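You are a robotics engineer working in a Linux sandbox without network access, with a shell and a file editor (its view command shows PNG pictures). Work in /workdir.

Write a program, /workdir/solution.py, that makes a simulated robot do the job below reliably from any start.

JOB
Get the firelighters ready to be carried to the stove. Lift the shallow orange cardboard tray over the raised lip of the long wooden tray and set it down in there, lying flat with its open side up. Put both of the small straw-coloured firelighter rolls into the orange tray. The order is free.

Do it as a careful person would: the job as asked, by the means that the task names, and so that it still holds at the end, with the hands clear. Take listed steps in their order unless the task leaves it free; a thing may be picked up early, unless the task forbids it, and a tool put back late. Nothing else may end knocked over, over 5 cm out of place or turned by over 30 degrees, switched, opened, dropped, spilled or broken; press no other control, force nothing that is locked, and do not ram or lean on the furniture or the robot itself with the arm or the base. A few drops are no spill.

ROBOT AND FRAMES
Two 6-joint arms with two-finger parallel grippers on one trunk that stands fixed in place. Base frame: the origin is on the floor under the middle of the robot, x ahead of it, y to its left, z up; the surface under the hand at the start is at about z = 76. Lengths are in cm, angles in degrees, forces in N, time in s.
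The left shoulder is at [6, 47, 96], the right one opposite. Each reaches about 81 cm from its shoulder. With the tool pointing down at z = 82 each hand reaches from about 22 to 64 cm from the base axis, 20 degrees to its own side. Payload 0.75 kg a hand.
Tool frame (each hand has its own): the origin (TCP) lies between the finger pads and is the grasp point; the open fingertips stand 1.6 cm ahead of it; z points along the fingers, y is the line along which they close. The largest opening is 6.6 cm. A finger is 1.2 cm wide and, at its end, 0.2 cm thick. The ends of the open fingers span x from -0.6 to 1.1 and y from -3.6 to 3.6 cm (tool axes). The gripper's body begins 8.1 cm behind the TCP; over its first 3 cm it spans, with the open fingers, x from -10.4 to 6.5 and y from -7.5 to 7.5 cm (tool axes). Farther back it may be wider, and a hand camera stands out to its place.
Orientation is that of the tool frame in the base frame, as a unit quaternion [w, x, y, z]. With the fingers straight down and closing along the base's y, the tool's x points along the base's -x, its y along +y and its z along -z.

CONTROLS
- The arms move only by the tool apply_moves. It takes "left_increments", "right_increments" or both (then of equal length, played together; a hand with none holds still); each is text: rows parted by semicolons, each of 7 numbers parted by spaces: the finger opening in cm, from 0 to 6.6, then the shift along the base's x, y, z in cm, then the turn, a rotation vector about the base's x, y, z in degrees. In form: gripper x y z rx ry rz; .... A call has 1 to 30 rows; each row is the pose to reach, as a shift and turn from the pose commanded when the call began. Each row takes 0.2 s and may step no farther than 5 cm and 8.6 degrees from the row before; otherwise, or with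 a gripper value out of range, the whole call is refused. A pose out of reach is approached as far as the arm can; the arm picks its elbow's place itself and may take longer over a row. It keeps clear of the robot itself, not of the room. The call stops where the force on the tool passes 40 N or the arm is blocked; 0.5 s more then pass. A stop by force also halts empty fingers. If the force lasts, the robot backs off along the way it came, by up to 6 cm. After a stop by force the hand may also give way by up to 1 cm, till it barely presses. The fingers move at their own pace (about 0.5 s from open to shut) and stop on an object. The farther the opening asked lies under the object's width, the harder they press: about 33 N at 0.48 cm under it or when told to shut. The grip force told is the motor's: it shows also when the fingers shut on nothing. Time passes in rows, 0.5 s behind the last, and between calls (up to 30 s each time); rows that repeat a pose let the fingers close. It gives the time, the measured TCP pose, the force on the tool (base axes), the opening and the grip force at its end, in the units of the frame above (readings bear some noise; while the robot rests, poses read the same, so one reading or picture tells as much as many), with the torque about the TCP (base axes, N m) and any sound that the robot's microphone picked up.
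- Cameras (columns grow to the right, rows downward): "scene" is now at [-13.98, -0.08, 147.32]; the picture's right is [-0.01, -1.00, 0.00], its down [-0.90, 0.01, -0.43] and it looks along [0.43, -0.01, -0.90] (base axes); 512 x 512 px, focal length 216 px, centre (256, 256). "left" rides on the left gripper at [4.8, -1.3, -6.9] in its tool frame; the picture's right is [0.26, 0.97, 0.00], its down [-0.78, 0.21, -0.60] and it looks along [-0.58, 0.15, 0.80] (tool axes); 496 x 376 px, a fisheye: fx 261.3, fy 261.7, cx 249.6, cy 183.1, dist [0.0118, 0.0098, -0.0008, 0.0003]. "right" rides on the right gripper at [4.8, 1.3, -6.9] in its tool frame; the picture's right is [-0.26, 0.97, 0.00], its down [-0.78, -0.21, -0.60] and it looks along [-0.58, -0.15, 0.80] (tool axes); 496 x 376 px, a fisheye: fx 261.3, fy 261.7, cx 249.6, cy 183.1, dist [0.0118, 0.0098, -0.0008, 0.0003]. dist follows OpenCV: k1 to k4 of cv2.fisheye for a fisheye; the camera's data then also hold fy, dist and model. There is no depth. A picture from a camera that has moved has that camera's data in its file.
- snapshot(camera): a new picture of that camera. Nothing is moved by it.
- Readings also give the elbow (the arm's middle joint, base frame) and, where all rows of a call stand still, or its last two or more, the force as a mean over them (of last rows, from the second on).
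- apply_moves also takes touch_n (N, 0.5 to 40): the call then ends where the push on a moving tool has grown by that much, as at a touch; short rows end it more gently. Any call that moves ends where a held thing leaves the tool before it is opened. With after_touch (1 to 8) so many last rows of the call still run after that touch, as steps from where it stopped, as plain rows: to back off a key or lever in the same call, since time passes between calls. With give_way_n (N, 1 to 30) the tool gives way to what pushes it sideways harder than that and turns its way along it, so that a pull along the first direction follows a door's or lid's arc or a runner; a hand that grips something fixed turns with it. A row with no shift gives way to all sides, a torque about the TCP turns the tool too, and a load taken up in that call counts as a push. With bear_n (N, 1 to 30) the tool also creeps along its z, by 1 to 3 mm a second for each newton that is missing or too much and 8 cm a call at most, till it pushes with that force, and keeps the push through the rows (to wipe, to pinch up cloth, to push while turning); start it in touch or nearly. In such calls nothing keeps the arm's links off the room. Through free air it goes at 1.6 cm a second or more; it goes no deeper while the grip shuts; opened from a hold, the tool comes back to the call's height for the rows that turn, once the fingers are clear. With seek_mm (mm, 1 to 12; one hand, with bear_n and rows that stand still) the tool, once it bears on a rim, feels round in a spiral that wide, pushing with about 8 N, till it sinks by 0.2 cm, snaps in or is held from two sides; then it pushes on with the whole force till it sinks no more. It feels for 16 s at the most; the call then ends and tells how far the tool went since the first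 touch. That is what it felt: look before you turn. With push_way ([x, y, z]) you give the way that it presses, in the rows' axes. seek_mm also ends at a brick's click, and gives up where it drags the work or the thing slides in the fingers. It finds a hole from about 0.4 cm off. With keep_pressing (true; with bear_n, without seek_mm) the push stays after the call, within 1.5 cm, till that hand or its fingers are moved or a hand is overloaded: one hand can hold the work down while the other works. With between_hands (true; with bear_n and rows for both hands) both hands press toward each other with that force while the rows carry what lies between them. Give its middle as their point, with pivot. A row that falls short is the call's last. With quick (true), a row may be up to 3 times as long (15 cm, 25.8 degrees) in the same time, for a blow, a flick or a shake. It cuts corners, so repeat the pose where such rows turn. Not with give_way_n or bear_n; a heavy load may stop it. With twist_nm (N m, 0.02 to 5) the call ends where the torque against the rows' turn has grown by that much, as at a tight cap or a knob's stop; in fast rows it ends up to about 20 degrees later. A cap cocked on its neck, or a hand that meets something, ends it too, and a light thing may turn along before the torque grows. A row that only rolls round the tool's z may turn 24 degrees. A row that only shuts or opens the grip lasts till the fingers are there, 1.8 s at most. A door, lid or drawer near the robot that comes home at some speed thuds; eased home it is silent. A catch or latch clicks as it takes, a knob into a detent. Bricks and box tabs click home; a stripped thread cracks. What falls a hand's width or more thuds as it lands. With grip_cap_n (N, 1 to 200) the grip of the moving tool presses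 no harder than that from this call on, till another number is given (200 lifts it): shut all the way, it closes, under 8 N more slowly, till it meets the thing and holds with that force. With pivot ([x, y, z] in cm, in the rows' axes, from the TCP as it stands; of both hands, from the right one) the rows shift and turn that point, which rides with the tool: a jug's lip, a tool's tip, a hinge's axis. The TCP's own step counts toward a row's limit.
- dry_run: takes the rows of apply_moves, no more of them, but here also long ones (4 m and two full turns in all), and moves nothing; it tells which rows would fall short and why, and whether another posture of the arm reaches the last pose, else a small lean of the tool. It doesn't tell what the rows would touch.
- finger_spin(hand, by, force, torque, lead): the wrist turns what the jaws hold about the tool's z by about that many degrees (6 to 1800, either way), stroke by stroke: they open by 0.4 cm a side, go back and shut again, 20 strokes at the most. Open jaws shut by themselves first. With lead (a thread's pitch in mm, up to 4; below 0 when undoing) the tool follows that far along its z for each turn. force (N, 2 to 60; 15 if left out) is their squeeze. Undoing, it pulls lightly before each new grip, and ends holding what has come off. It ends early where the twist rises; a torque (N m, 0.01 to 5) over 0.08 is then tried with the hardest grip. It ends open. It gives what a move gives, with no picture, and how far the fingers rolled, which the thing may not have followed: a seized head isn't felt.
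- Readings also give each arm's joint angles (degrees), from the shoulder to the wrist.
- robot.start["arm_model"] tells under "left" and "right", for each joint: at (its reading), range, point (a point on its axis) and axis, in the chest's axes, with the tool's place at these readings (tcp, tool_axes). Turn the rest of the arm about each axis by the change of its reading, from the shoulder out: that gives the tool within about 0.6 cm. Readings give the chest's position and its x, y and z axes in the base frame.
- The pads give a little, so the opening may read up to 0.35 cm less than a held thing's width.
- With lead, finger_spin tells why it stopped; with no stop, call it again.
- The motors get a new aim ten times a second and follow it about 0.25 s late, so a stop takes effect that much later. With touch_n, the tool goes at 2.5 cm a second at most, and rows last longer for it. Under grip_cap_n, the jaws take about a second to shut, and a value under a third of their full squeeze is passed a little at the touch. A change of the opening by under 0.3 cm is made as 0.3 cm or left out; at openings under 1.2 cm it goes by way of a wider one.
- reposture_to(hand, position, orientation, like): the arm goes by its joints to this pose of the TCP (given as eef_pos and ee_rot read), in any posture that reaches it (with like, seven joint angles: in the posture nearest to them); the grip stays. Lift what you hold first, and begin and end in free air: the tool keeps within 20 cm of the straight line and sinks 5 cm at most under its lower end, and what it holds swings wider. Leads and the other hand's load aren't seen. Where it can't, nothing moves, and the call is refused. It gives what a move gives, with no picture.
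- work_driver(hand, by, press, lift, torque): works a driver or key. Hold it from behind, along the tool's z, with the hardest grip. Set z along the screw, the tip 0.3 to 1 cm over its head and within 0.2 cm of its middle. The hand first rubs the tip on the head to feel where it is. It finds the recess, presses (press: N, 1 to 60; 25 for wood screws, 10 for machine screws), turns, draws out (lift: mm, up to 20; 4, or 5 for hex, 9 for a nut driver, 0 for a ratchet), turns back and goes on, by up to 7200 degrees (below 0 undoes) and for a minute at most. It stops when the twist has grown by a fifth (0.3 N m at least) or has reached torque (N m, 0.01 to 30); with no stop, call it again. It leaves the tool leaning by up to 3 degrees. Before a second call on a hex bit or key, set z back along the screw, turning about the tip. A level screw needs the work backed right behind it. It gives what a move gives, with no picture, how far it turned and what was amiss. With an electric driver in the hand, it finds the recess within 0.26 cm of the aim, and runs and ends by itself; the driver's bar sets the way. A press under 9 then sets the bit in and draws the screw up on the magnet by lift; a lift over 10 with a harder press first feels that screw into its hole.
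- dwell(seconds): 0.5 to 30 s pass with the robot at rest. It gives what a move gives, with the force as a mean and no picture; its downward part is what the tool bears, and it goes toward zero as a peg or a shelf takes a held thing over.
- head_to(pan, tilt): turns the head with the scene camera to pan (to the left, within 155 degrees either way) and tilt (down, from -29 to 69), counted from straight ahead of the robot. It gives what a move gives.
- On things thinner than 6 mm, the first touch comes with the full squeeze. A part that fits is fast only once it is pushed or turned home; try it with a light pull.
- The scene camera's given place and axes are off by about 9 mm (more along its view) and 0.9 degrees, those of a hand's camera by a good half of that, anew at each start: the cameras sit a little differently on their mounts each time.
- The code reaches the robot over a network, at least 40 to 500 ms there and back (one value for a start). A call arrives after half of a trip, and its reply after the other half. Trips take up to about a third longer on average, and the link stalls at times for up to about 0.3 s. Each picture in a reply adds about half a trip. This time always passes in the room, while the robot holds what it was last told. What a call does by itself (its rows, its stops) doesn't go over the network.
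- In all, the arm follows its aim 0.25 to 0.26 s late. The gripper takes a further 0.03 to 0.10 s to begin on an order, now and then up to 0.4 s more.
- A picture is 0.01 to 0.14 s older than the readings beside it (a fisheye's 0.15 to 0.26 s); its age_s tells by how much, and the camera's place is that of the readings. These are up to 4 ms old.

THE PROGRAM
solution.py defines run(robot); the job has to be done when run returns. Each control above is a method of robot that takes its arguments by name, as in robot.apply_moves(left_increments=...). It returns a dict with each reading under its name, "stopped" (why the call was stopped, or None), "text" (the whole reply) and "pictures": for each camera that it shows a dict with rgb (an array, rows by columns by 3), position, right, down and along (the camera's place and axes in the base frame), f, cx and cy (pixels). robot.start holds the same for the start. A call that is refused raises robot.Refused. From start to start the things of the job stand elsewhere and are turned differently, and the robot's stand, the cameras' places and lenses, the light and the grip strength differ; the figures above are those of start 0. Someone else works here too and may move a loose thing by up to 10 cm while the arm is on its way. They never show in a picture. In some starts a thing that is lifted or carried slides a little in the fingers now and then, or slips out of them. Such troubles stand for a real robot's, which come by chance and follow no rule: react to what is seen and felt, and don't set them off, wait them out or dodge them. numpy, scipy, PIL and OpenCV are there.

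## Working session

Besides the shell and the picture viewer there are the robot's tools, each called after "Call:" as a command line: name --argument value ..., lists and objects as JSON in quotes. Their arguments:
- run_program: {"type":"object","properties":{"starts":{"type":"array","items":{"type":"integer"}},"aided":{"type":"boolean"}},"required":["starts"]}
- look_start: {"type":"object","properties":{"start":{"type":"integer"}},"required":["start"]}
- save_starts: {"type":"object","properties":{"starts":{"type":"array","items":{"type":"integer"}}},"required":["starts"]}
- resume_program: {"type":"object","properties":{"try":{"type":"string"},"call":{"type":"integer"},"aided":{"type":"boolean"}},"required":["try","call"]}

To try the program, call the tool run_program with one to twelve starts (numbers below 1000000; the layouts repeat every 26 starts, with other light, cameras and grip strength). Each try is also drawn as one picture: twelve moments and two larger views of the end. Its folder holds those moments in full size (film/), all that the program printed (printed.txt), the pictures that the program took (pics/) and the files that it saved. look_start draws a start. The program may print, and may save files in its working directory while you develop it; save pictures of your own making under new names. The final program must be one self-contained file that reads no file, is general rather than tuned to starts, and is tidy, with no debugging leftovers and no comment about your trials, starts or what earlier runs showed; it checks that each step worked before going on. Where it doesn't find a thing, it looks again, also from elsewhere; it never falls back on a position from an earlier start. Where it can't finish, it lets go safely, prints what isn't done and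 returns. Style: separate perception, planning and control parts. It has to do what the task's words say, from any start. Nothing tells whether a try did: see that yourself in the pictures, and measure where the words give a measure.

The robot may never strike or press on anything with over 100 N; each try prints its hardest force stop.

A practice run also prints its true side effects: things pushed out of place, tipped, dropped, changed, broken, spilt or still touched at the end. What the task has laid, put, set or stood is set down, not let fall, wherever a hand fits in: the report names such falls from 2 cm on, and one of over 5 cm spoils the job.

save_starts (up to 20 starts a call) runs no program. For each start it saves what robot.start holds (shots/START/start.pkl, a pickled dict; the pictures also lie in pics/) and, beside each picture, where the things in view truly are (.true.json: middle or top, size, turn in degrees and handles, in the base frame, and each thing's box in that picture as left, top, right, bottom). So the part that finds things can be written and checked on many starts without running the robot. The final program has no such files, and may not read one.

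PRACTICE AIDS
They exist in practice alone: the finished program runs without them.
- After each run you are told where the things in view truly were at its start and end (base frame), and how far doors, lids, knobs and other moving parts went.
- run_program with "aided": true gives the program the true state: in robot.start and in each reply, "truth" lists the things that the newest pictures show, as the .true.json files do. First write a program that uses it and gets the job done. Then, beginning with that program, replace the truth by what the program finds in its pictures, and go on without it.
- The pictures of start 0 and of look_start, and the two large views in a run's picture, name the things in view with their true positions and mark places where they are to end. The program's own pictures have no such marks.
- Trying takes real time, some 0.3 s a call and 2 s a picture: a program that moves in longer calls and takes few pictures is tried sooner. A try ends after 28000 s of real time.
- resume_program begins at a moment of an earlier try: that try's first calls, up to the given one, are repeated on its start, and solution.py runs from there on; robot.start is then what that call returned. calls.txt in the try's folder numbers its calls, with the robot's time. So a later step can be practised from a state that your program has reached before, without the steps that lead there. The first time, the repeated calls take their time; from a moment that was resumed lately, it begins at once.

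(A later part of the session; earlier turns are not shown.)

```bash
cd /workdir && cat src/5_job.py
```

```text
# ======================================================================================
# Control: the job
# ======================================================================================

MAX_ROUNDS = 22
HEAD_POSES = ((0, 55), (0, 66), (18, 50), (-18, 50))
CLEAR_Z = 89.0                  # at this height the hand is clear of the things of the job
FIRST_LOOK, LAST_LOOK = 9.0, 3.3    # heights over a grasp or a place from which the hand checks its aim
INSPECT_LOOK, SEARCH_LOOK = 12.5, 17.5    # heights over the carton, and over unknown ground
MAX_OFFSET, MAX_DRIFT = 5.5, 2.8    # between the head camera and the arms; its change from one look to the next


def parking_pose(hand):
    """Beside the table's middle, out of the head camera's way."""
    return pose((24.0, 38.0 if hand == "left" else -38.0, 103.0)) @ POINTING_DOWN


def miss(tool, target, along, across, skew):
    """How far the tool is beside its target or turned off it, as a share of what is allowed."""
    error = difference(tool, target)
    x, y, _ = (error[:3] * (1, 1, 0)) @ tool[:3, :3]
    return max(abs(x) / along, abs(y) / across, abs(error[5]) / skew)


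class Job:
    def __init__(self, robot):
        self.link = Link(robot)
        self.arms = {hand: Arm(self.link, hand) for hand in HANDS}
        self.cameras = Cameras(self.link)
        self.scene = Scene()
        self.failed_grasps = []
        self.registered = False     # whether the link's offset has been measured
        self.head_pose = None
        self.searches = 0

    @property
    def planner(self):
        return Planner({hand: arm.reach for hand, arm in self.arms.items()}, self.link.offset, self.scene, self.failed_grasps)

    def run(self):
        """Tells what is left undone."""
        for _ in range(MAX_ROUNDS):
            try:
                self.withdraw()
                if not self.survey():
                    return ["the wooden tray and the orange tray were not both found"]
                if self.scene.disturbed and self.scene.carton_at_tray:
                    self.inspect()
                elif not self.scene.left_to_do:
                    return []
                elif transfer := self.planner.next_transfer():
                    self.move(transfer)
                elif not self.search():
                    break
            except Setback as setback:
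                print(f"Looking again: {setback}")
        return self.scene.left_to_do or ["the result could not be checked"]

    def withdraw(self, but=None):
        """Open the hands and take them out of the way."""
        for arm in self.arms.values():
            if arm is not but and norm(arm.reading[:3, 3] - parking_pose(arm.hand)[:3, 3]) > 4.0:
                arm.rise(CLEAR_Z)
                arm.opening = WIDE_OPEN
                arm.follow([parking_pose(arm.hand)], TRAVEL_STEP)

    # ---- looking ----

    def survey(self):
        """Look over the table, from other head poses if something is missing."""
        for head_pose in HEAD_POSES:
            if head_pose != self.head_pose:
                self.link.call("head_to", pan=head_pose[0], tilt=head_pose[1])
                self.head_pose = head_pose
            found = self.scene.survey(self.cameras.head_view())
            note('survey', self)
            if found and len(self.scene.packed + self.scene.loose) >= ROLL_COUNT - self.scene.disturbed:
                return True
        return found

    def register(self, expected, seen, drift=MAX_DRIFT):
        """Take the step from where a thing was expected to where the hand finds it into the offset.

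        Tells whether that step was small enough; if not, the thing has been moved.
        """
        step = (seen.centre - expected.centre) * (1, 1, 0)
        if norm(self.link.offset + step) > MAX_OFFSET or self.registered and norm(step) > drift:
            self.registered = False
            return False
        self.link.offset = self.link.offset + step
        self.registered = True
        seen.pose = shifted(seen.pose, -step)
        return True

    def sight_carton(self, view, held_roll=None):
        """Measure the carton with a hand camera. Tells whether it is where it was expected."""
        scene = self.scene
        seen = (carton_under_roll(view, scene.carton, scene.tray, held_roll) if held_roll
                else carton_in_sight(view, scene.carton, scene.tray))
        note('carton', self, seen)
        if seen is None:
            scene.carton.measured = False
            return False
        flat = lying(CARTON, *seen.centre[:2], seen.yaw, scene.tray)
        if seen.tilt < LEVEL and seen.centre[2] < flat.centre[2] + 2.0:
            seen = flat
        was_flat = scene.carton.tilt < LEVEL and not scene.perched
        in_place = seen is not flat and was_flat or self.register(scene.carton, seen)
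        scene.move_carton(replace(seen, measured=True))
        return in_place

    def sight_roll(self, view, roll):
        """Measure a roll with a hand camera. Tells whether it is where it was expected."""
        rolls = [seen for seen in rolls_in_sight(view, roll.centre)
                 if all(norm(seen.centre - packed.centre) > 1.5 for packed in self.scene.packed)]
        seen = min(rolls, key=lambda seen: norm(seen.centre - roll.centre), default=None)
        note('roll', self, seen, roll)
        if seen is not None:
            seen = seen.facing_like(roll)
            turned = roll.measured and abs(wrapped(seen.yaw - roll.yaw)) > 30
            if not turned and self.register(roll, seen):
                roll.pose, roll.measured = seen.pose, True
                return True
        self.scene.doubted.append(roll.centre)
        roll.measured = False
        return False

    def look_at(self, thing, height):
        """Bring a hand camera over a thing; gives its view, or None if no hand gets there."""
        choice = self.planner.viewpoint(thing, height, {hand: arm.pose for hand, arm in self.arms.items()})
        if choice is None:
            return None
        arm, tool = self.arms[choice[0]], choice[1]
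        self.withdraw(but=arm)
        arm.rise(tool[2, 3] - 1.0)
        arm.opening = WIDE_OPEN
        arm.go(tool)
        return self.cameras.hand_view(arm)

    def inspect(self):
        """See from close by how the carton lies and which rolls are in it."""
        scene = self.scene
        view = self.look_at(scene.carton, INSPECT_LOOK)
        offset = self.link.offset
        if view is None or not self.sight_carton(view):
            raise Setback("the orange tray is not where it was expected")
        view.eye = view.eye + offset - self.link.offset
        if scene.carton.tilt < LEVEL:
            scene.sort_rolls(view)
        scene.disturbed = False
        note('inspect', self)

    def search(self):
        """Look with the hand cameras where the head camera cannot see. Tells whether that was worth trying."""
        scene = self.scene
        self.searches += 1
        if self.searches > 3:
            return False
        scene.loose = []
        spots = [roll.centre for roll in scene.maybe]
        spots += [scene.tray.centre + side * scene.tray.pose[:3, 0] for side in (-8, 8)]
        spots += [np.array([x, y]) for x, y in product((26, 42), (16, 0, -16))]
        self.inspect()
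        for x, y, *_ in spots:
            if len(scene.packed + scene.loose) >= ROLL_COUNT:
                break
            spot = lying(ROLL, x, y, 90, scene.tray)
            if view := self.look_at(spot, SEARCH_LOOK):
                seen = rolls_in_sight(view, spot.centre)
                scene.set_loose(scene.loose + [roll for roll in seen if not scene.carton.surrounds(roll.centre, 1.0)])
        return True

    # ---- handling ----

    def move(self, transfer):
        """Pick a thing up and set it down at its place, or else back where it was."""
        arm, thing = self.arms[transfer.hand], transfer.thing
        note('plan', self, transfer)
        try:
            self.come_over(arm, transfer)
        except Setback:
            self.failed_grasps.append(thing.pose @ transfer.grasp)
            raise
        origin = thing.pose
        try:
            self.grasp(arm, transfer)
            self.bring(arm, transfer)
        except Setback:
            self.put_back(arm, replace(transfer, place=origin))
            raise
        finally:
            arm.grip(max(arm.opening, HANDLING[thing.shape].release))
            self.scene.disturbed, thing.measured = True, False
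        if thing is self.scene.carton:
            self.scene.move_carton(Thing(CARTON, transfer.place))
        else:
            self.scene.loose.remove(thing)
        if transfer.container:
            self.inspect()

    def put_back(self, arm, transfer):
        """Set down what the hand may still hold, so that it does not fall when the fingers open."""
        for _ in range(3):
            with suppress(Setback):
                if self.holds(arm, transfer.thing):
                    self.carry(arm, transfer)
                    self.lower(arm, transfer)
                return

    def come_over(self, arm, transfer):
        """Bring the fingers just over the grasp, correcting by sight."""
        thing = transfer.thing

        def over(height):
            return shifted(thing.pose @ transfer.grasp, height * UP)

        def sight():
            view = self.cameras.hand_view(arm)
            if not (self.sight_carton(view) if thing.shape is CARTON else self.sight_roll(view, thing)):
                raise Setback(f"the {thing.shape.name} is not where it was expected")

        arm.opening = WIDE_OPEN
        toward_camera = pose((1.5, 0, 0))
        arm.come_down(over(FIRST_LOOK) @ toward_camera, TRAVEL_STEP)
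        sight()
        if not self.planner.grasp_holds_good(transfer):
            raise Setback(f"the {thing.shape.name} needs another grasp")
        arm.opening = transfer.opening
        for _ in range(4):
            arm.come_down(over(LAST_LOOK))
            sight()
            note('aim', self, difference(arm.pose, over(LAST_LOOK)))
            off = miss(arm.pose, over(LAST_LOOK), 0.9, 0.13 * transfer.opening, HANDLING[thing.shape].skew)
            if off < 1.0:
                return
        if off > 2.0:
            raise Setback(f"the hand does not get over the {thing.shape.name}")

    def holds(self, arm, thing):
        least, most = HANDLING[thing.shape].held
        return arm.opening == 0 and least < arm.gap < most

    def grasp(self, arm, transfer):
        thing, handling = transfer.thing, HANDLING[transfer.thing.shape]
        target = thing.pose @ transfer.grasp
        short = arm.settle(target)
        note('settled', self, short)
        if short < 0.7:
            arm.grip(0, grip_cap_n=handling.squeeze)
            if arm.gap > handling.held[1]:    # the fingertips drag on the ground
                arm.rise(arm.height + 0.4)
                arm.grip(0)
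        if not self.holds(arm, thing):
            self.failed_grasps.append(target)
            raise Setback(f"the fingers did not get the {thing.shape.name}")
        transfer.grasp = np.linalg.inv(thing.pose) @ shifted(target, (arm.height - target[2, 3]) * UP)

    def load(self, arm, transfer, view=None):
        """Where the held thing is now. Puts the transfer's grasp right if it has slid in the fingers."""
        shape, tool = transfer.thing.shape, arm.pose
        if not self.holds(arm, transfer.thing):
            raise Setback(f"the {shape.name} has slipped out of the fingers")
        load = Thing(shape, tool @ np.linalg.inv(transfer.grasp))
        if view is None:
            return load
        if shape is ROLL:
            load = slid_roll(view, load, tool)
            transfer.grasp = np.linalg.inv(load.pose) @ tool
        elif seen := held_carton(view, load, tool):
            load = seen
            pinch = transform(tool, FINGERTIP[None] - 0.6 * UP)[0]
            transfer.grasp = np.linalg.inv(load.levelled(pinch)) @ tool
        note('load', self, load, transfer)
        return load

    def carry(self, arm, transfer):
        """Lift the load over everything in its way and take it over its place."""
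        load = self.load(arm, transfer)
        for _ in range(3):
            height = self.planner.carrying_height(transfer, arm.pose, np.linalg.inv(arm.pose) @ load.pose)
            if arm.height > height - 0.4:
                break
            arm.rise(height)
            load = self.load(arm, transfer, self.cameras.hand_view(arm) if load.shape is CARTON else None)
        target = transfer.place @ transfer.grasp
        arm.go(shifted(target, (max(arm.command[2, 3] + arm.trail[2], height) - target[2, 3]) * UP), CARRY_STEP)

    def sight_place(self, arm, transfer):
        """Measure the load against its container. Gives the load, or None if the container has been moved."""
        scene, container = self.scene, transfer.container
        view = self.cameras.hand_view(arm)
        load = self.load(arm, transfer, view)
        within = np.linalg.inv(container.pose) @ transfer.place if container else None
        if container is scene.carton:
            if not self.sight_carton(view, load):
                scene.follow_tray(self.cameras.head_view())
                return None
        else:
            head_view = self.cameras.head_view()
            if scene.follow_tray(head_view):
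                return None
            seen = carried_carton(head_view, load) if container else None
            note('carried', self, seen, load)
            if seen:
                self.register(seen, load, drift=np.inf)
        if container:
            transfer.place = container.pose @ within
        return load

    def line_up(self, arm, transfer):
        """Bring the load just over its place, correcting by sight. Tells whether that place is still there."""
        handling = HANDLING[transfer.thing.shape]
        for look in range(5):
            load = self.sight_place(arm, transfer)
            if load is None:
                return False
            target = transfer.place @ transfer.grasp
            note('over', self, difference(arm.pose, target))
            off = miss(arm.pose, target, handling.leeway, handling.leeway, handling.skew)
            if look and off < 1.0 or look == 4:
                return off < 1.8
            height = target[2, 3] + LAST_LOOK
            if transfer.container is self.scene.tray:
                height = arm.height + RIM_Z + 1.0 - load.corners[:, 2].min()
            arm.come_down(shifted(target, (height - target[2, 3]) * UP))

    def lower(self, arm, transfer):
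        """Lower the load onto its place. Tells how much higher than that it has come to rest."""
        short = arm.settle(shifted(transfer.place @ transfer.grasp, -0.2 * UP))
        note('lowered', self, short)
        return short

    def bring(self, arm, transfer):
        """Carry the load to its place till it rests there; the fingers stay shut."""
        for attempt in range(5):
            self.carry(arm, transfer)
            if not self.line_up(arm, transfer):
                transfer.place = self.planner.other_place(transfer)
                if transfer.place is None:
                    break
            elif self.lower(arm, transfer) < 1.0 + 0.4 * attempt:
                if transfer.thing.shape is ROLL or not self.holds(arm, transfer.thing):
                    return
                if self.load(arm, transfer, self.cameras.hand_view(arm)).tilt < 1.5 * LEVEL:
                    return
        raise Setback(f"the {transfer.thing.shape.name} does not come to rest at its place")


def run(robot):
    job = Job(robot)
    undone = job.run()
    try:
        job.withdraw()
    except Setback as setback:
        undone.append(f"the hands are not clear: {setback}")
    print("Not done: " + "; ".join(undone) if undone else "Done: the orange tray lies in the wooden tray with both rolls in it.")
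```

```bash
cd /workdir && cat src/3_planning.py src/1_geometry.py
```

```text
# ======================================================================================
# Planning
# ======================================================================================

HOVER = 10.0                              # the hand comes to and leaves a place this high above it
MIN_CLEARANCE = 0.35
AMPLE_CLEARANCE = 2.0
RELAY_COST = 2.0


def lean_and_heading(tools):
    """Split tool orientations into a lean from the vertical (rotation vector) and a heading about it."""
    along, across = tools[..., :3, 2], tools[..., :3, 0]
    axis = np.cross(-UP, along)
    angle = np.degrees(np.arctan2(norm(axis), -along[..., 2]))
    lean = axis * (angle / np.maximum(norm(axis), 1e-9))[..., None]
    upright = across - (along - UP) * (-across[..., 2] / (1 - along[..., 2]))[..., None]
    return lean, np.degrees(np.arctan2(-upright[..., 1], -upright[..., 0]))


class Reach:
    """Which tool poses an arm can take, and the ways between them."""

    def __init__(self, model, chest):
        joints = np.array(model["point"])
        self.shoulder = joints[1] + chest
        self.span = norm(joints[3] - joints[1]) + norm(joints[5] - joints[3])
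        self.hand_length = norm(np.array(model["tcp"]) - joints[5])

    def to_wrist(self, tools):
        return tools[..., :3, 3] - self.hand_length * tools[..., :3, 2] - self.shoulder

    def bearing(self, tools):
        wrist = self.to_wrist(tools)
        return np.degrees(np.arctan2(wrist[..., 1], wrist[..., 0]))

    def cost(self, tools):
        """How awkward it is to work at these poses; infinite where the arm cannot."""
        lean, heading = lean_and_heading(tools)
        twist = np.abs(wrapped(heading - self.bearing(tools)))
        wrist = self.to_wrist(shifted(tools, HOVER * UP))
        spare = self.span - norm(wrist)
        inward = -np.sum(tools[..., :3, 2] * wrist, -1) / norm(wrist)
        cost = (np.maximum(7.0 - spare, 0) / 4) ** 2 + (norm(lean) / 25) ** 2 + 0.5 * (twist / 150) ** 4
        return np.where((spare > 1.3) & (twist < 155) & (norm(lean) < 42) & (inward < 0.55), cost, np.inf)

    def way(self, start, end, shares):
        """Poses along the straight way; the hand turns the way round that the wrist allows."""
        ends = np.array([start, end])
        lean, heading = lean_and_heading(ends)
        heading = self.bearing(ends) + wrapped(heading - self.bearing(ends))
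        mix = np.column_stack([1 - shares, shares])
        return pose(mix @ ends[:, :3, 3], mix @ lean) @ pose(turn=(mix @ heading)[:, None] * UP) @ POINTING_DOWN


@dataclass
class Options:
    """Poses to choose from, with what speaks against each."""
    poses: np.ndarray
    costs: np.ndarray

    def __getitem__(self, which):
        return Options(self.poses[which], self.costs[which])

    def feasible(self):
        return self[np.isfinite(self.costs)]


def wall_grasps():
    """Pinches on the carton's walls, in the carton's frame. The hand may lean along the wall."""
    poses, costs = [], []
    for wall, flip, place, lean in product(range(4), (0, 180), (-1, -0.5, 0, 0.5, 1), range(-35, 36, 7)):
        half_length, half_depth = CARTON.half[:2] if wall % 2 == 0 else CARTON.half[1::-1]
        along = place * (half_length - 2.6)
        height = CARTON.floor_z + 0.45 + 0.6 * abs(np.sin(np.radians(lean)))
        poses.append(pose(turn=90 * wall * UP) @ pose((along, half_depth - CARTON.wall / 2, height), (0, lean, 0))
                     @ pose(turn=flip * UP) @ POINTING_DOWN @ pose(-FINGERTIP))
        costs.append((along / 4) ** 2)
    return Options(np.array(poses), np.array(costs))


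def roll_grasps():
    """Grasps across a roll, in the roll's frame."""
    poses, costs = [], []
    for flip, along, pitch, bank in product((0, 180), (-1, 0, 1), range(-35, 36, 7), range(-18, 19, 9)):
        height = -ROLL.half[2] + 0.45 + 0.6 * abs(np.sin(np.radians(pitch))) + 2.0 * abs(np.sin(np.radians(bank)))
        poses.append(pose((0, 0, height), (bank, 0, 0)) @ pose((along, 0, 0), (0, pitch, 0))
                     @ pose(turn=flip * UP) @ POINTING_DOWN @ pose(-FINGERTIP))
        costs.append(0.3 * along ** 2 + (bank / 18) ** 2)
    return Options(np.array(poses), np.array(costs))


@dataclass(frozen=True)
class Handling:
    """How a kind of thing is gripped."""
    grasps: Options
    openings: tuple     # on the way down, the preferred one first
    release: float      # opening for letting go
    squeeze: float      # N
    held: tuple         # range of the opening while the thing is in the fingers
    skew: float         # how far the hand may be turned off the planned grasp or place
    leeway: float       # how far the thing may be set down off its place


HANDLING = {
    CARTON: Handling(wall_grasps(), openings=(3.8, 2.4), release=1.8, squeeze=14.0, held=(0.08, 1.0),
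                     skew=5.0, leeway=0.8),
    ROLL: Handling(roll_grasps(), openings=(5.6, 4.2), release=3.6, squeeze=10.0, held=(1.5, 3.8),
                   skew=11.0, leeway=0.55),
}


def places_within(shape, container):
    """Poses for a thing on the floor of its container."""
    z = container.shape.floor_z + shape.half[2]
    if shape is CARTON:
        spots = [(x, y, yaw, (x / 6) ** 2)
                 for x, y, yaw in product((-5, -2.5, 0, 2.5, 5), (-0.8, 0, 0.8), (0, 180))]
    else:
        spots = [(end * x, 0, yaw, 0.005 * abs(wrapped(2 * yaw - 180)) + 2.0 * max(2.9 - x, 0))
                 for end, x, yaw in product((-1, 1), (2.2, 2.9, 3.4), (60, 90, 120, 240, 270, 300))]
        spots += [(end * 2.6, y, yaw, 0.6) for end, y, yaw in product((-1, 1), (-1.2, 0, 1.2), (0, 180))]
    x, y, yaw, costs = np.array(spots, float).T
    return Options(container.pose @ level_poses(x, y, z, yaw), costs)


@dataclass
class Transfer:
    """One pick and place."""
    hand: str
    thing: Thing
    grasp: np.ndarray       # the tool in the thing's frame
    opening: float
    place: np.ndarray       # where the thing is to lie
    container: Thing        # None for a place on the table
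    cost: float


class Planner:
    """Chooses hands, grasps and places in the scene's frame; the arms' readings lie off it by the offset."""

    def __init__(self, reaches, offset, scene, failed_grasps):
        self.reaches, self.offset, self.scene, self.failed_grasps = reaches, offset, scene, failed_grasps
        self.deck = Thing(DECK.shape, shifted(DECK.pose, -offset))

    def reach_cost(self, hand, tools):
        return self.reaches[hand].cost(shifted(tools, self.offset))

    def clearance(self, points, without=None):
        """Least distance from each set of points (..., n, 3) to the room and the things in it."""
        distances = [thing.distance(points) for thing in [self.deck, *self.scene.things] if thing is not without]
        return np.min(distances + [self.scene.ground.distance(points)], axis=(0, -1))

    @staticmethod
    def crowding(clearance):
        return np.where(clearance > MIN_CLEARANCE, np.maximum(AMPLE_CLEARANCE - clearance, 0) ** 2, np.inf)

    def tool_costs(self, hand, tools, opening, without=None):
        costs = self.reach_cost(hand, tools)
        flat_costs, flat_tools, body = costs.reshape(-1), tools.reshape(-1, 4, 4), gripper_points(opening)
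        reachable = np.flatnonzero(np.isfinite(flat_costs))
        for part in np.array_split(reachable, 1 + len(reachable) // 500):
            flat_costs[part] += self.crowding(self.clearance(transform(flat_tools[part], body), without))
        return flat_costs.reshape(costs.shape)

    def pick_costs(self, hand, thing):
        """The cost of each grasp on a thing, and the opening to come down with."""
        handling = HANDLING[thing.shape]
        tools = thing.pose @ handling.grasps.poses
        passed = None if thing.shape.wall else thing
        costs = np.array([self.tool_costs(hand, tools, opening, passed) + 0.8 * rank
                          for rank, opening in enumerate(handling.openings)])
        for failed in self.failed_grasps:
            costs += 1.5 * (norm(tools[:, :3, 3] - failed[:3, 3]) < 2.5) * (tools[:, :3, 0] @ failed[:3, 0] > 0.8)
        return handling.grasps.costs + costs.min(0), np.array(handling.openings)[costs.argmin(0)]

    def roomy(self, thing, places):
        """The places where the thing itself fits, the tight ones at a higher cost."""
        outline = transform(places.poses, underside(thing.shape))
        weight = 1.0 if thing.shape is CARTON else 0.5
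        return Options(places.poses, places.costs + weight * self.crowding(self.clearance(outline, thing))).feasible()

    def put_costs(self, hand, thing, grasps, places):
        """Costs (place, grasp) of setting a thing down."""
        tools = places.poses[:, None] @ grasps[None]
        return places.costs[:, None] + self.tool_costs(hand, tools, HANDLING[thing.shape].release, thing)

    def best_transfer(self, hand, thing, places, container):
        costs, openings = self.pick_costs(hand, thing)
        usable = np.argsort(costs)[:min(120, np.isfinite(costs).sum())]
        if not len(usable) or not len(places.costs):
            return None
        grasps = HANDLING[thing.shape].grasps.poses[usable]
        total = costs[usable] + self.put_costs(hand, thing, grasps, places)
        place, grasp = np.unravel_index(total.argmin(), total.shape)
        if np.isinf(total[place, grasp]):
            return None
        return Transfer(hand, thing, grasps[grasp], openings[usable[grasp]], places.poses[place], container,
                        total[place, grasp])

    def table_places(self, thing):
        """Free places on the table between the arms."""
        x, y, yaw = np.meshgrid(np.arange(22, 56, 1.5), np.arange(-18, 18.1, 1.5), np.arange(0, 180, 22.5))
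        poses = level_poses(x.ravel(), y.ravel(), TABLE_Z + thing.shape.half[2], yaw.ravel())
        room = self.scene.ground.room(transform(poses, underside(thing.shape))).min(-1)
        in_tray = self.scene.tray.surrounds(poses[:, :3, 3])
        costs = np.where((room > 1.0) & ~in_tray, (np.maximum(4.0 - room, 0) / 2) ** 2, np.inf)
        return self.roomy(thing, Options(poses, costs).feasible())

    def relay(self, first, second, thing, places):
        """The first hand sets the thing down where the second can take it on to one of the places."""
        handling = HANDLING[thing.shape]
        onward = handling.grasps.costs + self.put_costs(second, thing, handling.grasps.poses, places).min(0)
        grasps = Options(handling.grasps.poses, onward).feasible()
        stops = self.table_places(thing)
        if not len(grasps.costs) or not len(stops.costs):
            return None
        grasps = grasps[np.argsort(grasps.costs)[:60]]
        tools = stops.poses[:, None] @ grasps.poses[None]
        way = 0.02 * norm(stops.poses[:, :3, 3] - thing.centre)
        first_reach = self.reach_cost(first, stops.poses[:, None] @ handling.grasps.poses[None, ::7]).min(1)
        rough = stops.costs + way + first_reach + (grasps.costs + self.reach_cost(second, tools)).min(1)
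        short_list = np.argsort(rough)[:120]
        pick = (grasps.costs + self.tool_costs(second, tools[short_list], handling.openings[0], thing)).min(1)
        stops = Options(stops.poses[short_list], (stops.costs + way)[short_list] + pick + RELAY_COST).feasible()
        stops = stops[np.argsort(stops.costs)[:60]]
        both_ways = Options(np.concatenate([stops.poses, stops.poses @ pose(turn=180 * UP)]), np.tile(stops.costs, 2))
        return self.best_transfer(first, thing, both_ways, None)

    def toward(self, thing, container):
        """The best next transfer on the way of a thing into its container."""
        places = self.roomy(thing, places_within(thing.shape, container))
        if not len(places.costs):
            return None
        direct = cheapest(self.best_transfer(hand, thing, places, container) for hand in self.reaches)
        if direct and direct.cost < 2 * RELAY_COST:
            return direct
        near, far = sorted(self.reaches, key=lambda hand: norm(container.centre - self.reaches[hand].shoulder))
        return cheapest([direct, self.relay(far, near, thing, places)])

    def next_transfer(self):
        """The carton goes first, unless rolls have to be cleared out of its way."""
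        scene = self.scene
        transfer = None if scene.carton_seated else self.toward(scene.carton, scene.tray)
        if transfer is None and scene.carton.tilt < LEVEL:
            transfer = cheapest(self.toward(roll, scene.carton) for roll in scene.loose)
        return transfer

    def grasp_holds_good(self, transfer):
        """Whether the planned grasp still has room and reach where the thing is now known to be."""
        thing = transfer.thing
        tool = thing.pose @ transfer.grasp
        clearance = self.clearance(transform(tool, gripper_points(transfer.opening)), None if thing.shape.wall else thing)
        return clearance > 0.05 and np.isfinite(self.reach_cost(transfer.hand, shifted(tool, -3.0 * UP)))

    def other_place(self, transfer):
        """The best place for what the hand holds, now that the scene has changed; None if there is none."""
        thing = transfer.thing
        if transfer.container:
            places = self.roomy(thing, places_within(thing.shape, transfer.container))
        else:
            places = self.table_places(thing)
            places.costs += 0.2 * norm(places.poses[:, :3, :] - transfer.place[:3, :]).sum(-1)
        costs = self.put_costs(transfer.hand, thing, transfer.grasp[None], places)[:, 0]
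        return places.poses[costs.argmin()] if np.isfinite(costs).any() else None

    def carrying_height(self, transfer, tool, load):
        """The lowest height of the tool at which it and its load, in the tool's frame, pass over everything."""
        body = np.concatenate([gripper_points(HANDLING[transfer.thing.shape].release),
                               transform(load, underside(transfer.thing.shape))])
        target = transfer.place @ transfer.grasp
        way = self.reaches[transfer.hand].way(*shifted([tool, target], self.offset), np.linspace(0, 1, 25))
        way = shifted(way, -self.offset - way[:, 2:3, 3] * UP)
        swept = transform(way, body).reshape(-1, 3)
        heights = RIM_Z + 1.7 - swept[:, 2].min() + np.arange(0, 9, 2)
        clearances = np.array([self.clearance(swept + height * UP, transfer.thing) for height in heights])
        return heights[np.argmax(np.minimum(clearances, 1.5))]

    def viewpoint(self, thing, height, tools):
        """The hand and the pose from which to look down on a thing, given where the tools are now."""
        headings, leans = np.meshgrid(np.arange(0, 360, 15), (0, 10, 20, 30))
        choices = []
        for hand, tool in tools.items():
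            axis = np.cross(thing.centre - self.reaches[hand].shoulder, UP)
            poses = (pose(thing.centre, leans.reshape(-1, 1) * axis / norm(axis)) @ pose(turn=headings.reshape(-1, 1) * UP)
                     @ POINTING_DOWN @ pose(-height / np.cos(np.radians(leans.reshape(-1, 1))) * UP))
            costs = (self.reach_cost(hand, shifted(poses, -HOVER * UP)) + (poses[:, :3, 0] @ thing.pose[:3, 0]) ** 2
                     + self.crowding(self.clearance(transform(poses, gripper_points(WIDE_OPEN))))
                     + 0.03 * norm(poses[:, :3, 3] - tool[:3, 3]) + 0.3 * norm(poses[:, :3, 0] - tool[:3, 0]))
            choices.append((costs.min(), hand, poses[costs.argmin()]))
        cost, hand, tool = min(choices, key=lambda choice: choice[0])
        return (hand, tool) if np.isfinite(cost) else None


def cheapest(transfers):
    return min(filter(None, transfers), key=lambda transfer: transfer.cost, default=None)
"""Set the orange cardboard tray into the wooden tray and lay both firelighter rolls into it.

The program repeats look - plan - act until it sees the job done:
  perception  finds the things with the head camera and measures them closely with a hand camera,
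  planning    picks the hand, the grasp and the place, by way of the table if no hand reaches both,
  control     moves the arms and checks every step by sight and feel.

"Carton" is the orange cardboard tray, "tray" the wooden one. Lengths are in cm, angles in
degrees, poses are 4 x 4 matrices in the base frame.
"""
from contextlib import suppress
from dataclasses import dataclass, replace
from itertools import product

import cv2
import numpy as np
from scipy import ndimage
from scipy.optimize import least_squares
from scipy.spatial.transform import Rotation

# ======================================================================================
# Geometry and the things of the job
# ======================================================================================

HANDS = ("left", "right")
TABLE_Z = 76.0
UP = np.array([0.0, 0.0, 1.0])


def pose(position=(0, 0, 0), turn=(0, 0, 0)):
    """One pose or many, from positions and rotation vectors."""
    position, turn = np.broadcast_arrays(np.asarray(position, float), np.asarray(turn, float))
    out = np.zeros(position.shape[:-1] + (4, 4))
    axes = Rotation.from_rotvec(np.radians(turn).reshape(-1, 3)).as_matrix()
    out[..., :3, :3] = axes.reshape(position.shape[:-1] + (3, 3))
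    out[..., :3, 3] = position
    out[..., 3, 3] = 1.0
    return out


def level_poses(x, y, z, yaw):
    x, y, z, yaw = np.broadcast_arrays(x, y, z, yaw)
    return pose(np.stack([x, y, z], -1), yaw[..., None] * UP)


def transform(frames, points):
    """Points (n, 3) carried by one pose or by each of many."""
    return points @ np.swapaxes(frames[..., :3, :3], -1, -2) + frames[..., None, :3, 3]


def shifted(frames, by):
    out = np.array(frames)
    out[..., :3, 3] += by
    return out


def difference(a, b):
    """The shift and the turn, in base axes, that lead from pose a to pose b."""
    turn = Rotation.from_matrix(b[:3, :3] @ a[:3, :3].T).as_rotvec(degrees=True)
    return np.concatenate([b[:3, 3] - a[:3, 3], turn])


def displaced(frame, step):
    """The pose after a step of the kind that difference() gives."""
    out = shifted(frame, step[:3])
    out[:3, :3] = pose(turn=step[3:])[:3, :3] @ frame[:3, :3]
    return out


def wrapped(angle):
    return (angle + 180.0) % 360.0 - 180.0


def norm(vectors):
    return np.linalg.norm(vectors, axis=-1)


def rectangle(half_x, half_y, z, spacing=1.0):
    """Points along the outline of a level rectangle."""
    corners = np.array([[1, 1], [-1, 1], [-1, -1], [1, -1], [1, 1]]) * [half_x, half_y]
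    sides = [np.linspace(a, b, int(np.ceil(norm(b - a) / spacing)), endpoint=False)
             for a, b in zip(corners, corners[1:])]
    flat = np.concatenate(sides)
    return np.column_stack([flat, np.full(len(flat), z)])


@dataclass(frozen=True)
class Shape:
    """A box; with a wall thickness it is open at the top."""
    name: str
    size: tuple
    wall: float = 0.0
    floor: float = 0.0

    @property
    def half(self):
        return np.array(self.size) / 2

    @property
    def corners(self):
        return np.array(list(product((-1, 1), repeat=3))) * self.half

    @property
    def floor_z(self):
        return self.floor - self.half[2]


def underside(shape):
    return rectangle(*shape.half[:2], -shape.half[2])


CARTON = Shape("orange tray", (14.0, 9.0, 2.0), wall=0.3, floor=0.35)
TRAY = Shape("wooden tray", (30.0, 15.0, 5.0), wall=0.8, floor=0.8)
ROLL = Shape("firelighter roll", (6.0, 2.4, 2.5))
RIM_Z = TABLE_Z + TRAY.size[2]


@dataclass(eq=False)
class Thing:
    shape: Shape
    pose: np.ndarray
    measured: bool = False    # seen from close by, and not touched since

    @property
    def centre(self):
        return self.pose[:3, 3]

    @property
    def tilt(self):
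        return np.degrees(np.arccos(np.clip(self.pose[2, 2], -1, 1)))

    @property
    def yaw(self):
        return np.degrees(np.arctan2(self.pose[1, 0], self.pose[0, 0]))

    @property
    def corners(self):
        return transform(self.pose, self.shape.corners)

    def facing_like(self, other):
        """The same box, described with its long axis the way round that the other has it."""
        flipped = self.pose[:3, 0] @ other.pose[:3, 0] < 0
        return replace(self, pose=self.pose @ pose(turn=180 * flipped * UP))

    def levelled(self, pivot):
        """The pose that the thing takes when it swings level about a point."""
        lean = np.cross(self.pose[:3, 2], UP)
        return pose(pivot, lean * self.tilt / max(norm(lean), 1e-9)) @ shifted(self.pose, -pivot)

    def local(self, points):
        return (points - self.centre) @ self.pose[:3, :3]

    def distance(self, points):
        """How far points are from the thing or, if it is open, from its walls. Room under it does not count."""
        local, half = self.local(points), self.shape.half
        over_x, over_y = np.abs(local[..., 0]) - half[0], np.abs(local[..., 1]) - half[1]
        aside = np.hypot(np.maximum(over_x, 0), np.maximum(over_y, 0))
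        if self.shape.wall:
            aside = np.maximum(aside, -np.maximum(over_x, over_y) - self.shape.wall)
        return np.hypot(aside, np.maximum(local[..., 2] - half[2], 0))

    def surrounds(self, points, slack=0.0):
        """Whether points lie within the walls, seen from above."""
        return np.all(np.abs(self.local(points)[..., :2]) <= self.shape.half[:2] - self.shape.wall + slack, axis=-1)


def lying(shape, x, y, yaw, *containers):
    """A thing that lies flat at this spot, on the table or on the floor of the containers that are there."""
    floor = sum(container.shape.floor for container in containers
                if container.surrounds(np.array([x, y, container.centre[2]])))
    return Thing(shape, level_poses(x, y, TABLE_Z + floor + shape.half[2], yaw))


LEVEL = 12.0    # a measured tilt under this counts as lying flat

DECK = Thing(Shape("the robot's deck", (60.0, 140.0, 20.0)), pose((-10.9, 0.0, 73.3)))

POINTING_DOWN = pose(turn=(0, 180, 0))
FINGERTIP = np.array([0.25, 0.0, 1.6])    # between the fingertips, tool frame
WIDE_OPEN = 6.6


def finger_section(opening, side, back):
    """Points round one of the wedge-shaped fingers, so far back from its tip; tool frame."""
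    share = min(back / 6.0, 1.0)
    across = np.linspace(-0.5 - 2.0 * share, 0.8 + 1.6 * share, 2 + int(2.5 * share))
    inner, outer = opening / 2, opening / 2 + min(0.25 + 0.42 * back, 2.6)
    return np.array([(x, side * y, FINGERTIP[2] - back) for x in across for y in (inner, outer)])


def gripper_points(opening):
    """Points on the fingers, the rail, the camera and the rear bracket, tool frame."""
    fingers = [finger_section(opening, side, back)[slice(None) if back < 3 else slice(1, None, 2)]
               for side in (-1, 1) for back in np.arange(0.0, 9.7, 0.8)]
    rail = rectangle(3.5, 7.5, -8.1, 1.5)
    camera = rectangle(1.3, 2.4, -5.9, 1.5) + (5.2, 0, 0)
    bracket = rectangle(3.4, 2.5, -8.1, 1.8) + (-7.0, 0, 0)
    return np.concatenate([*fingers, rail, camera, bracket])
```

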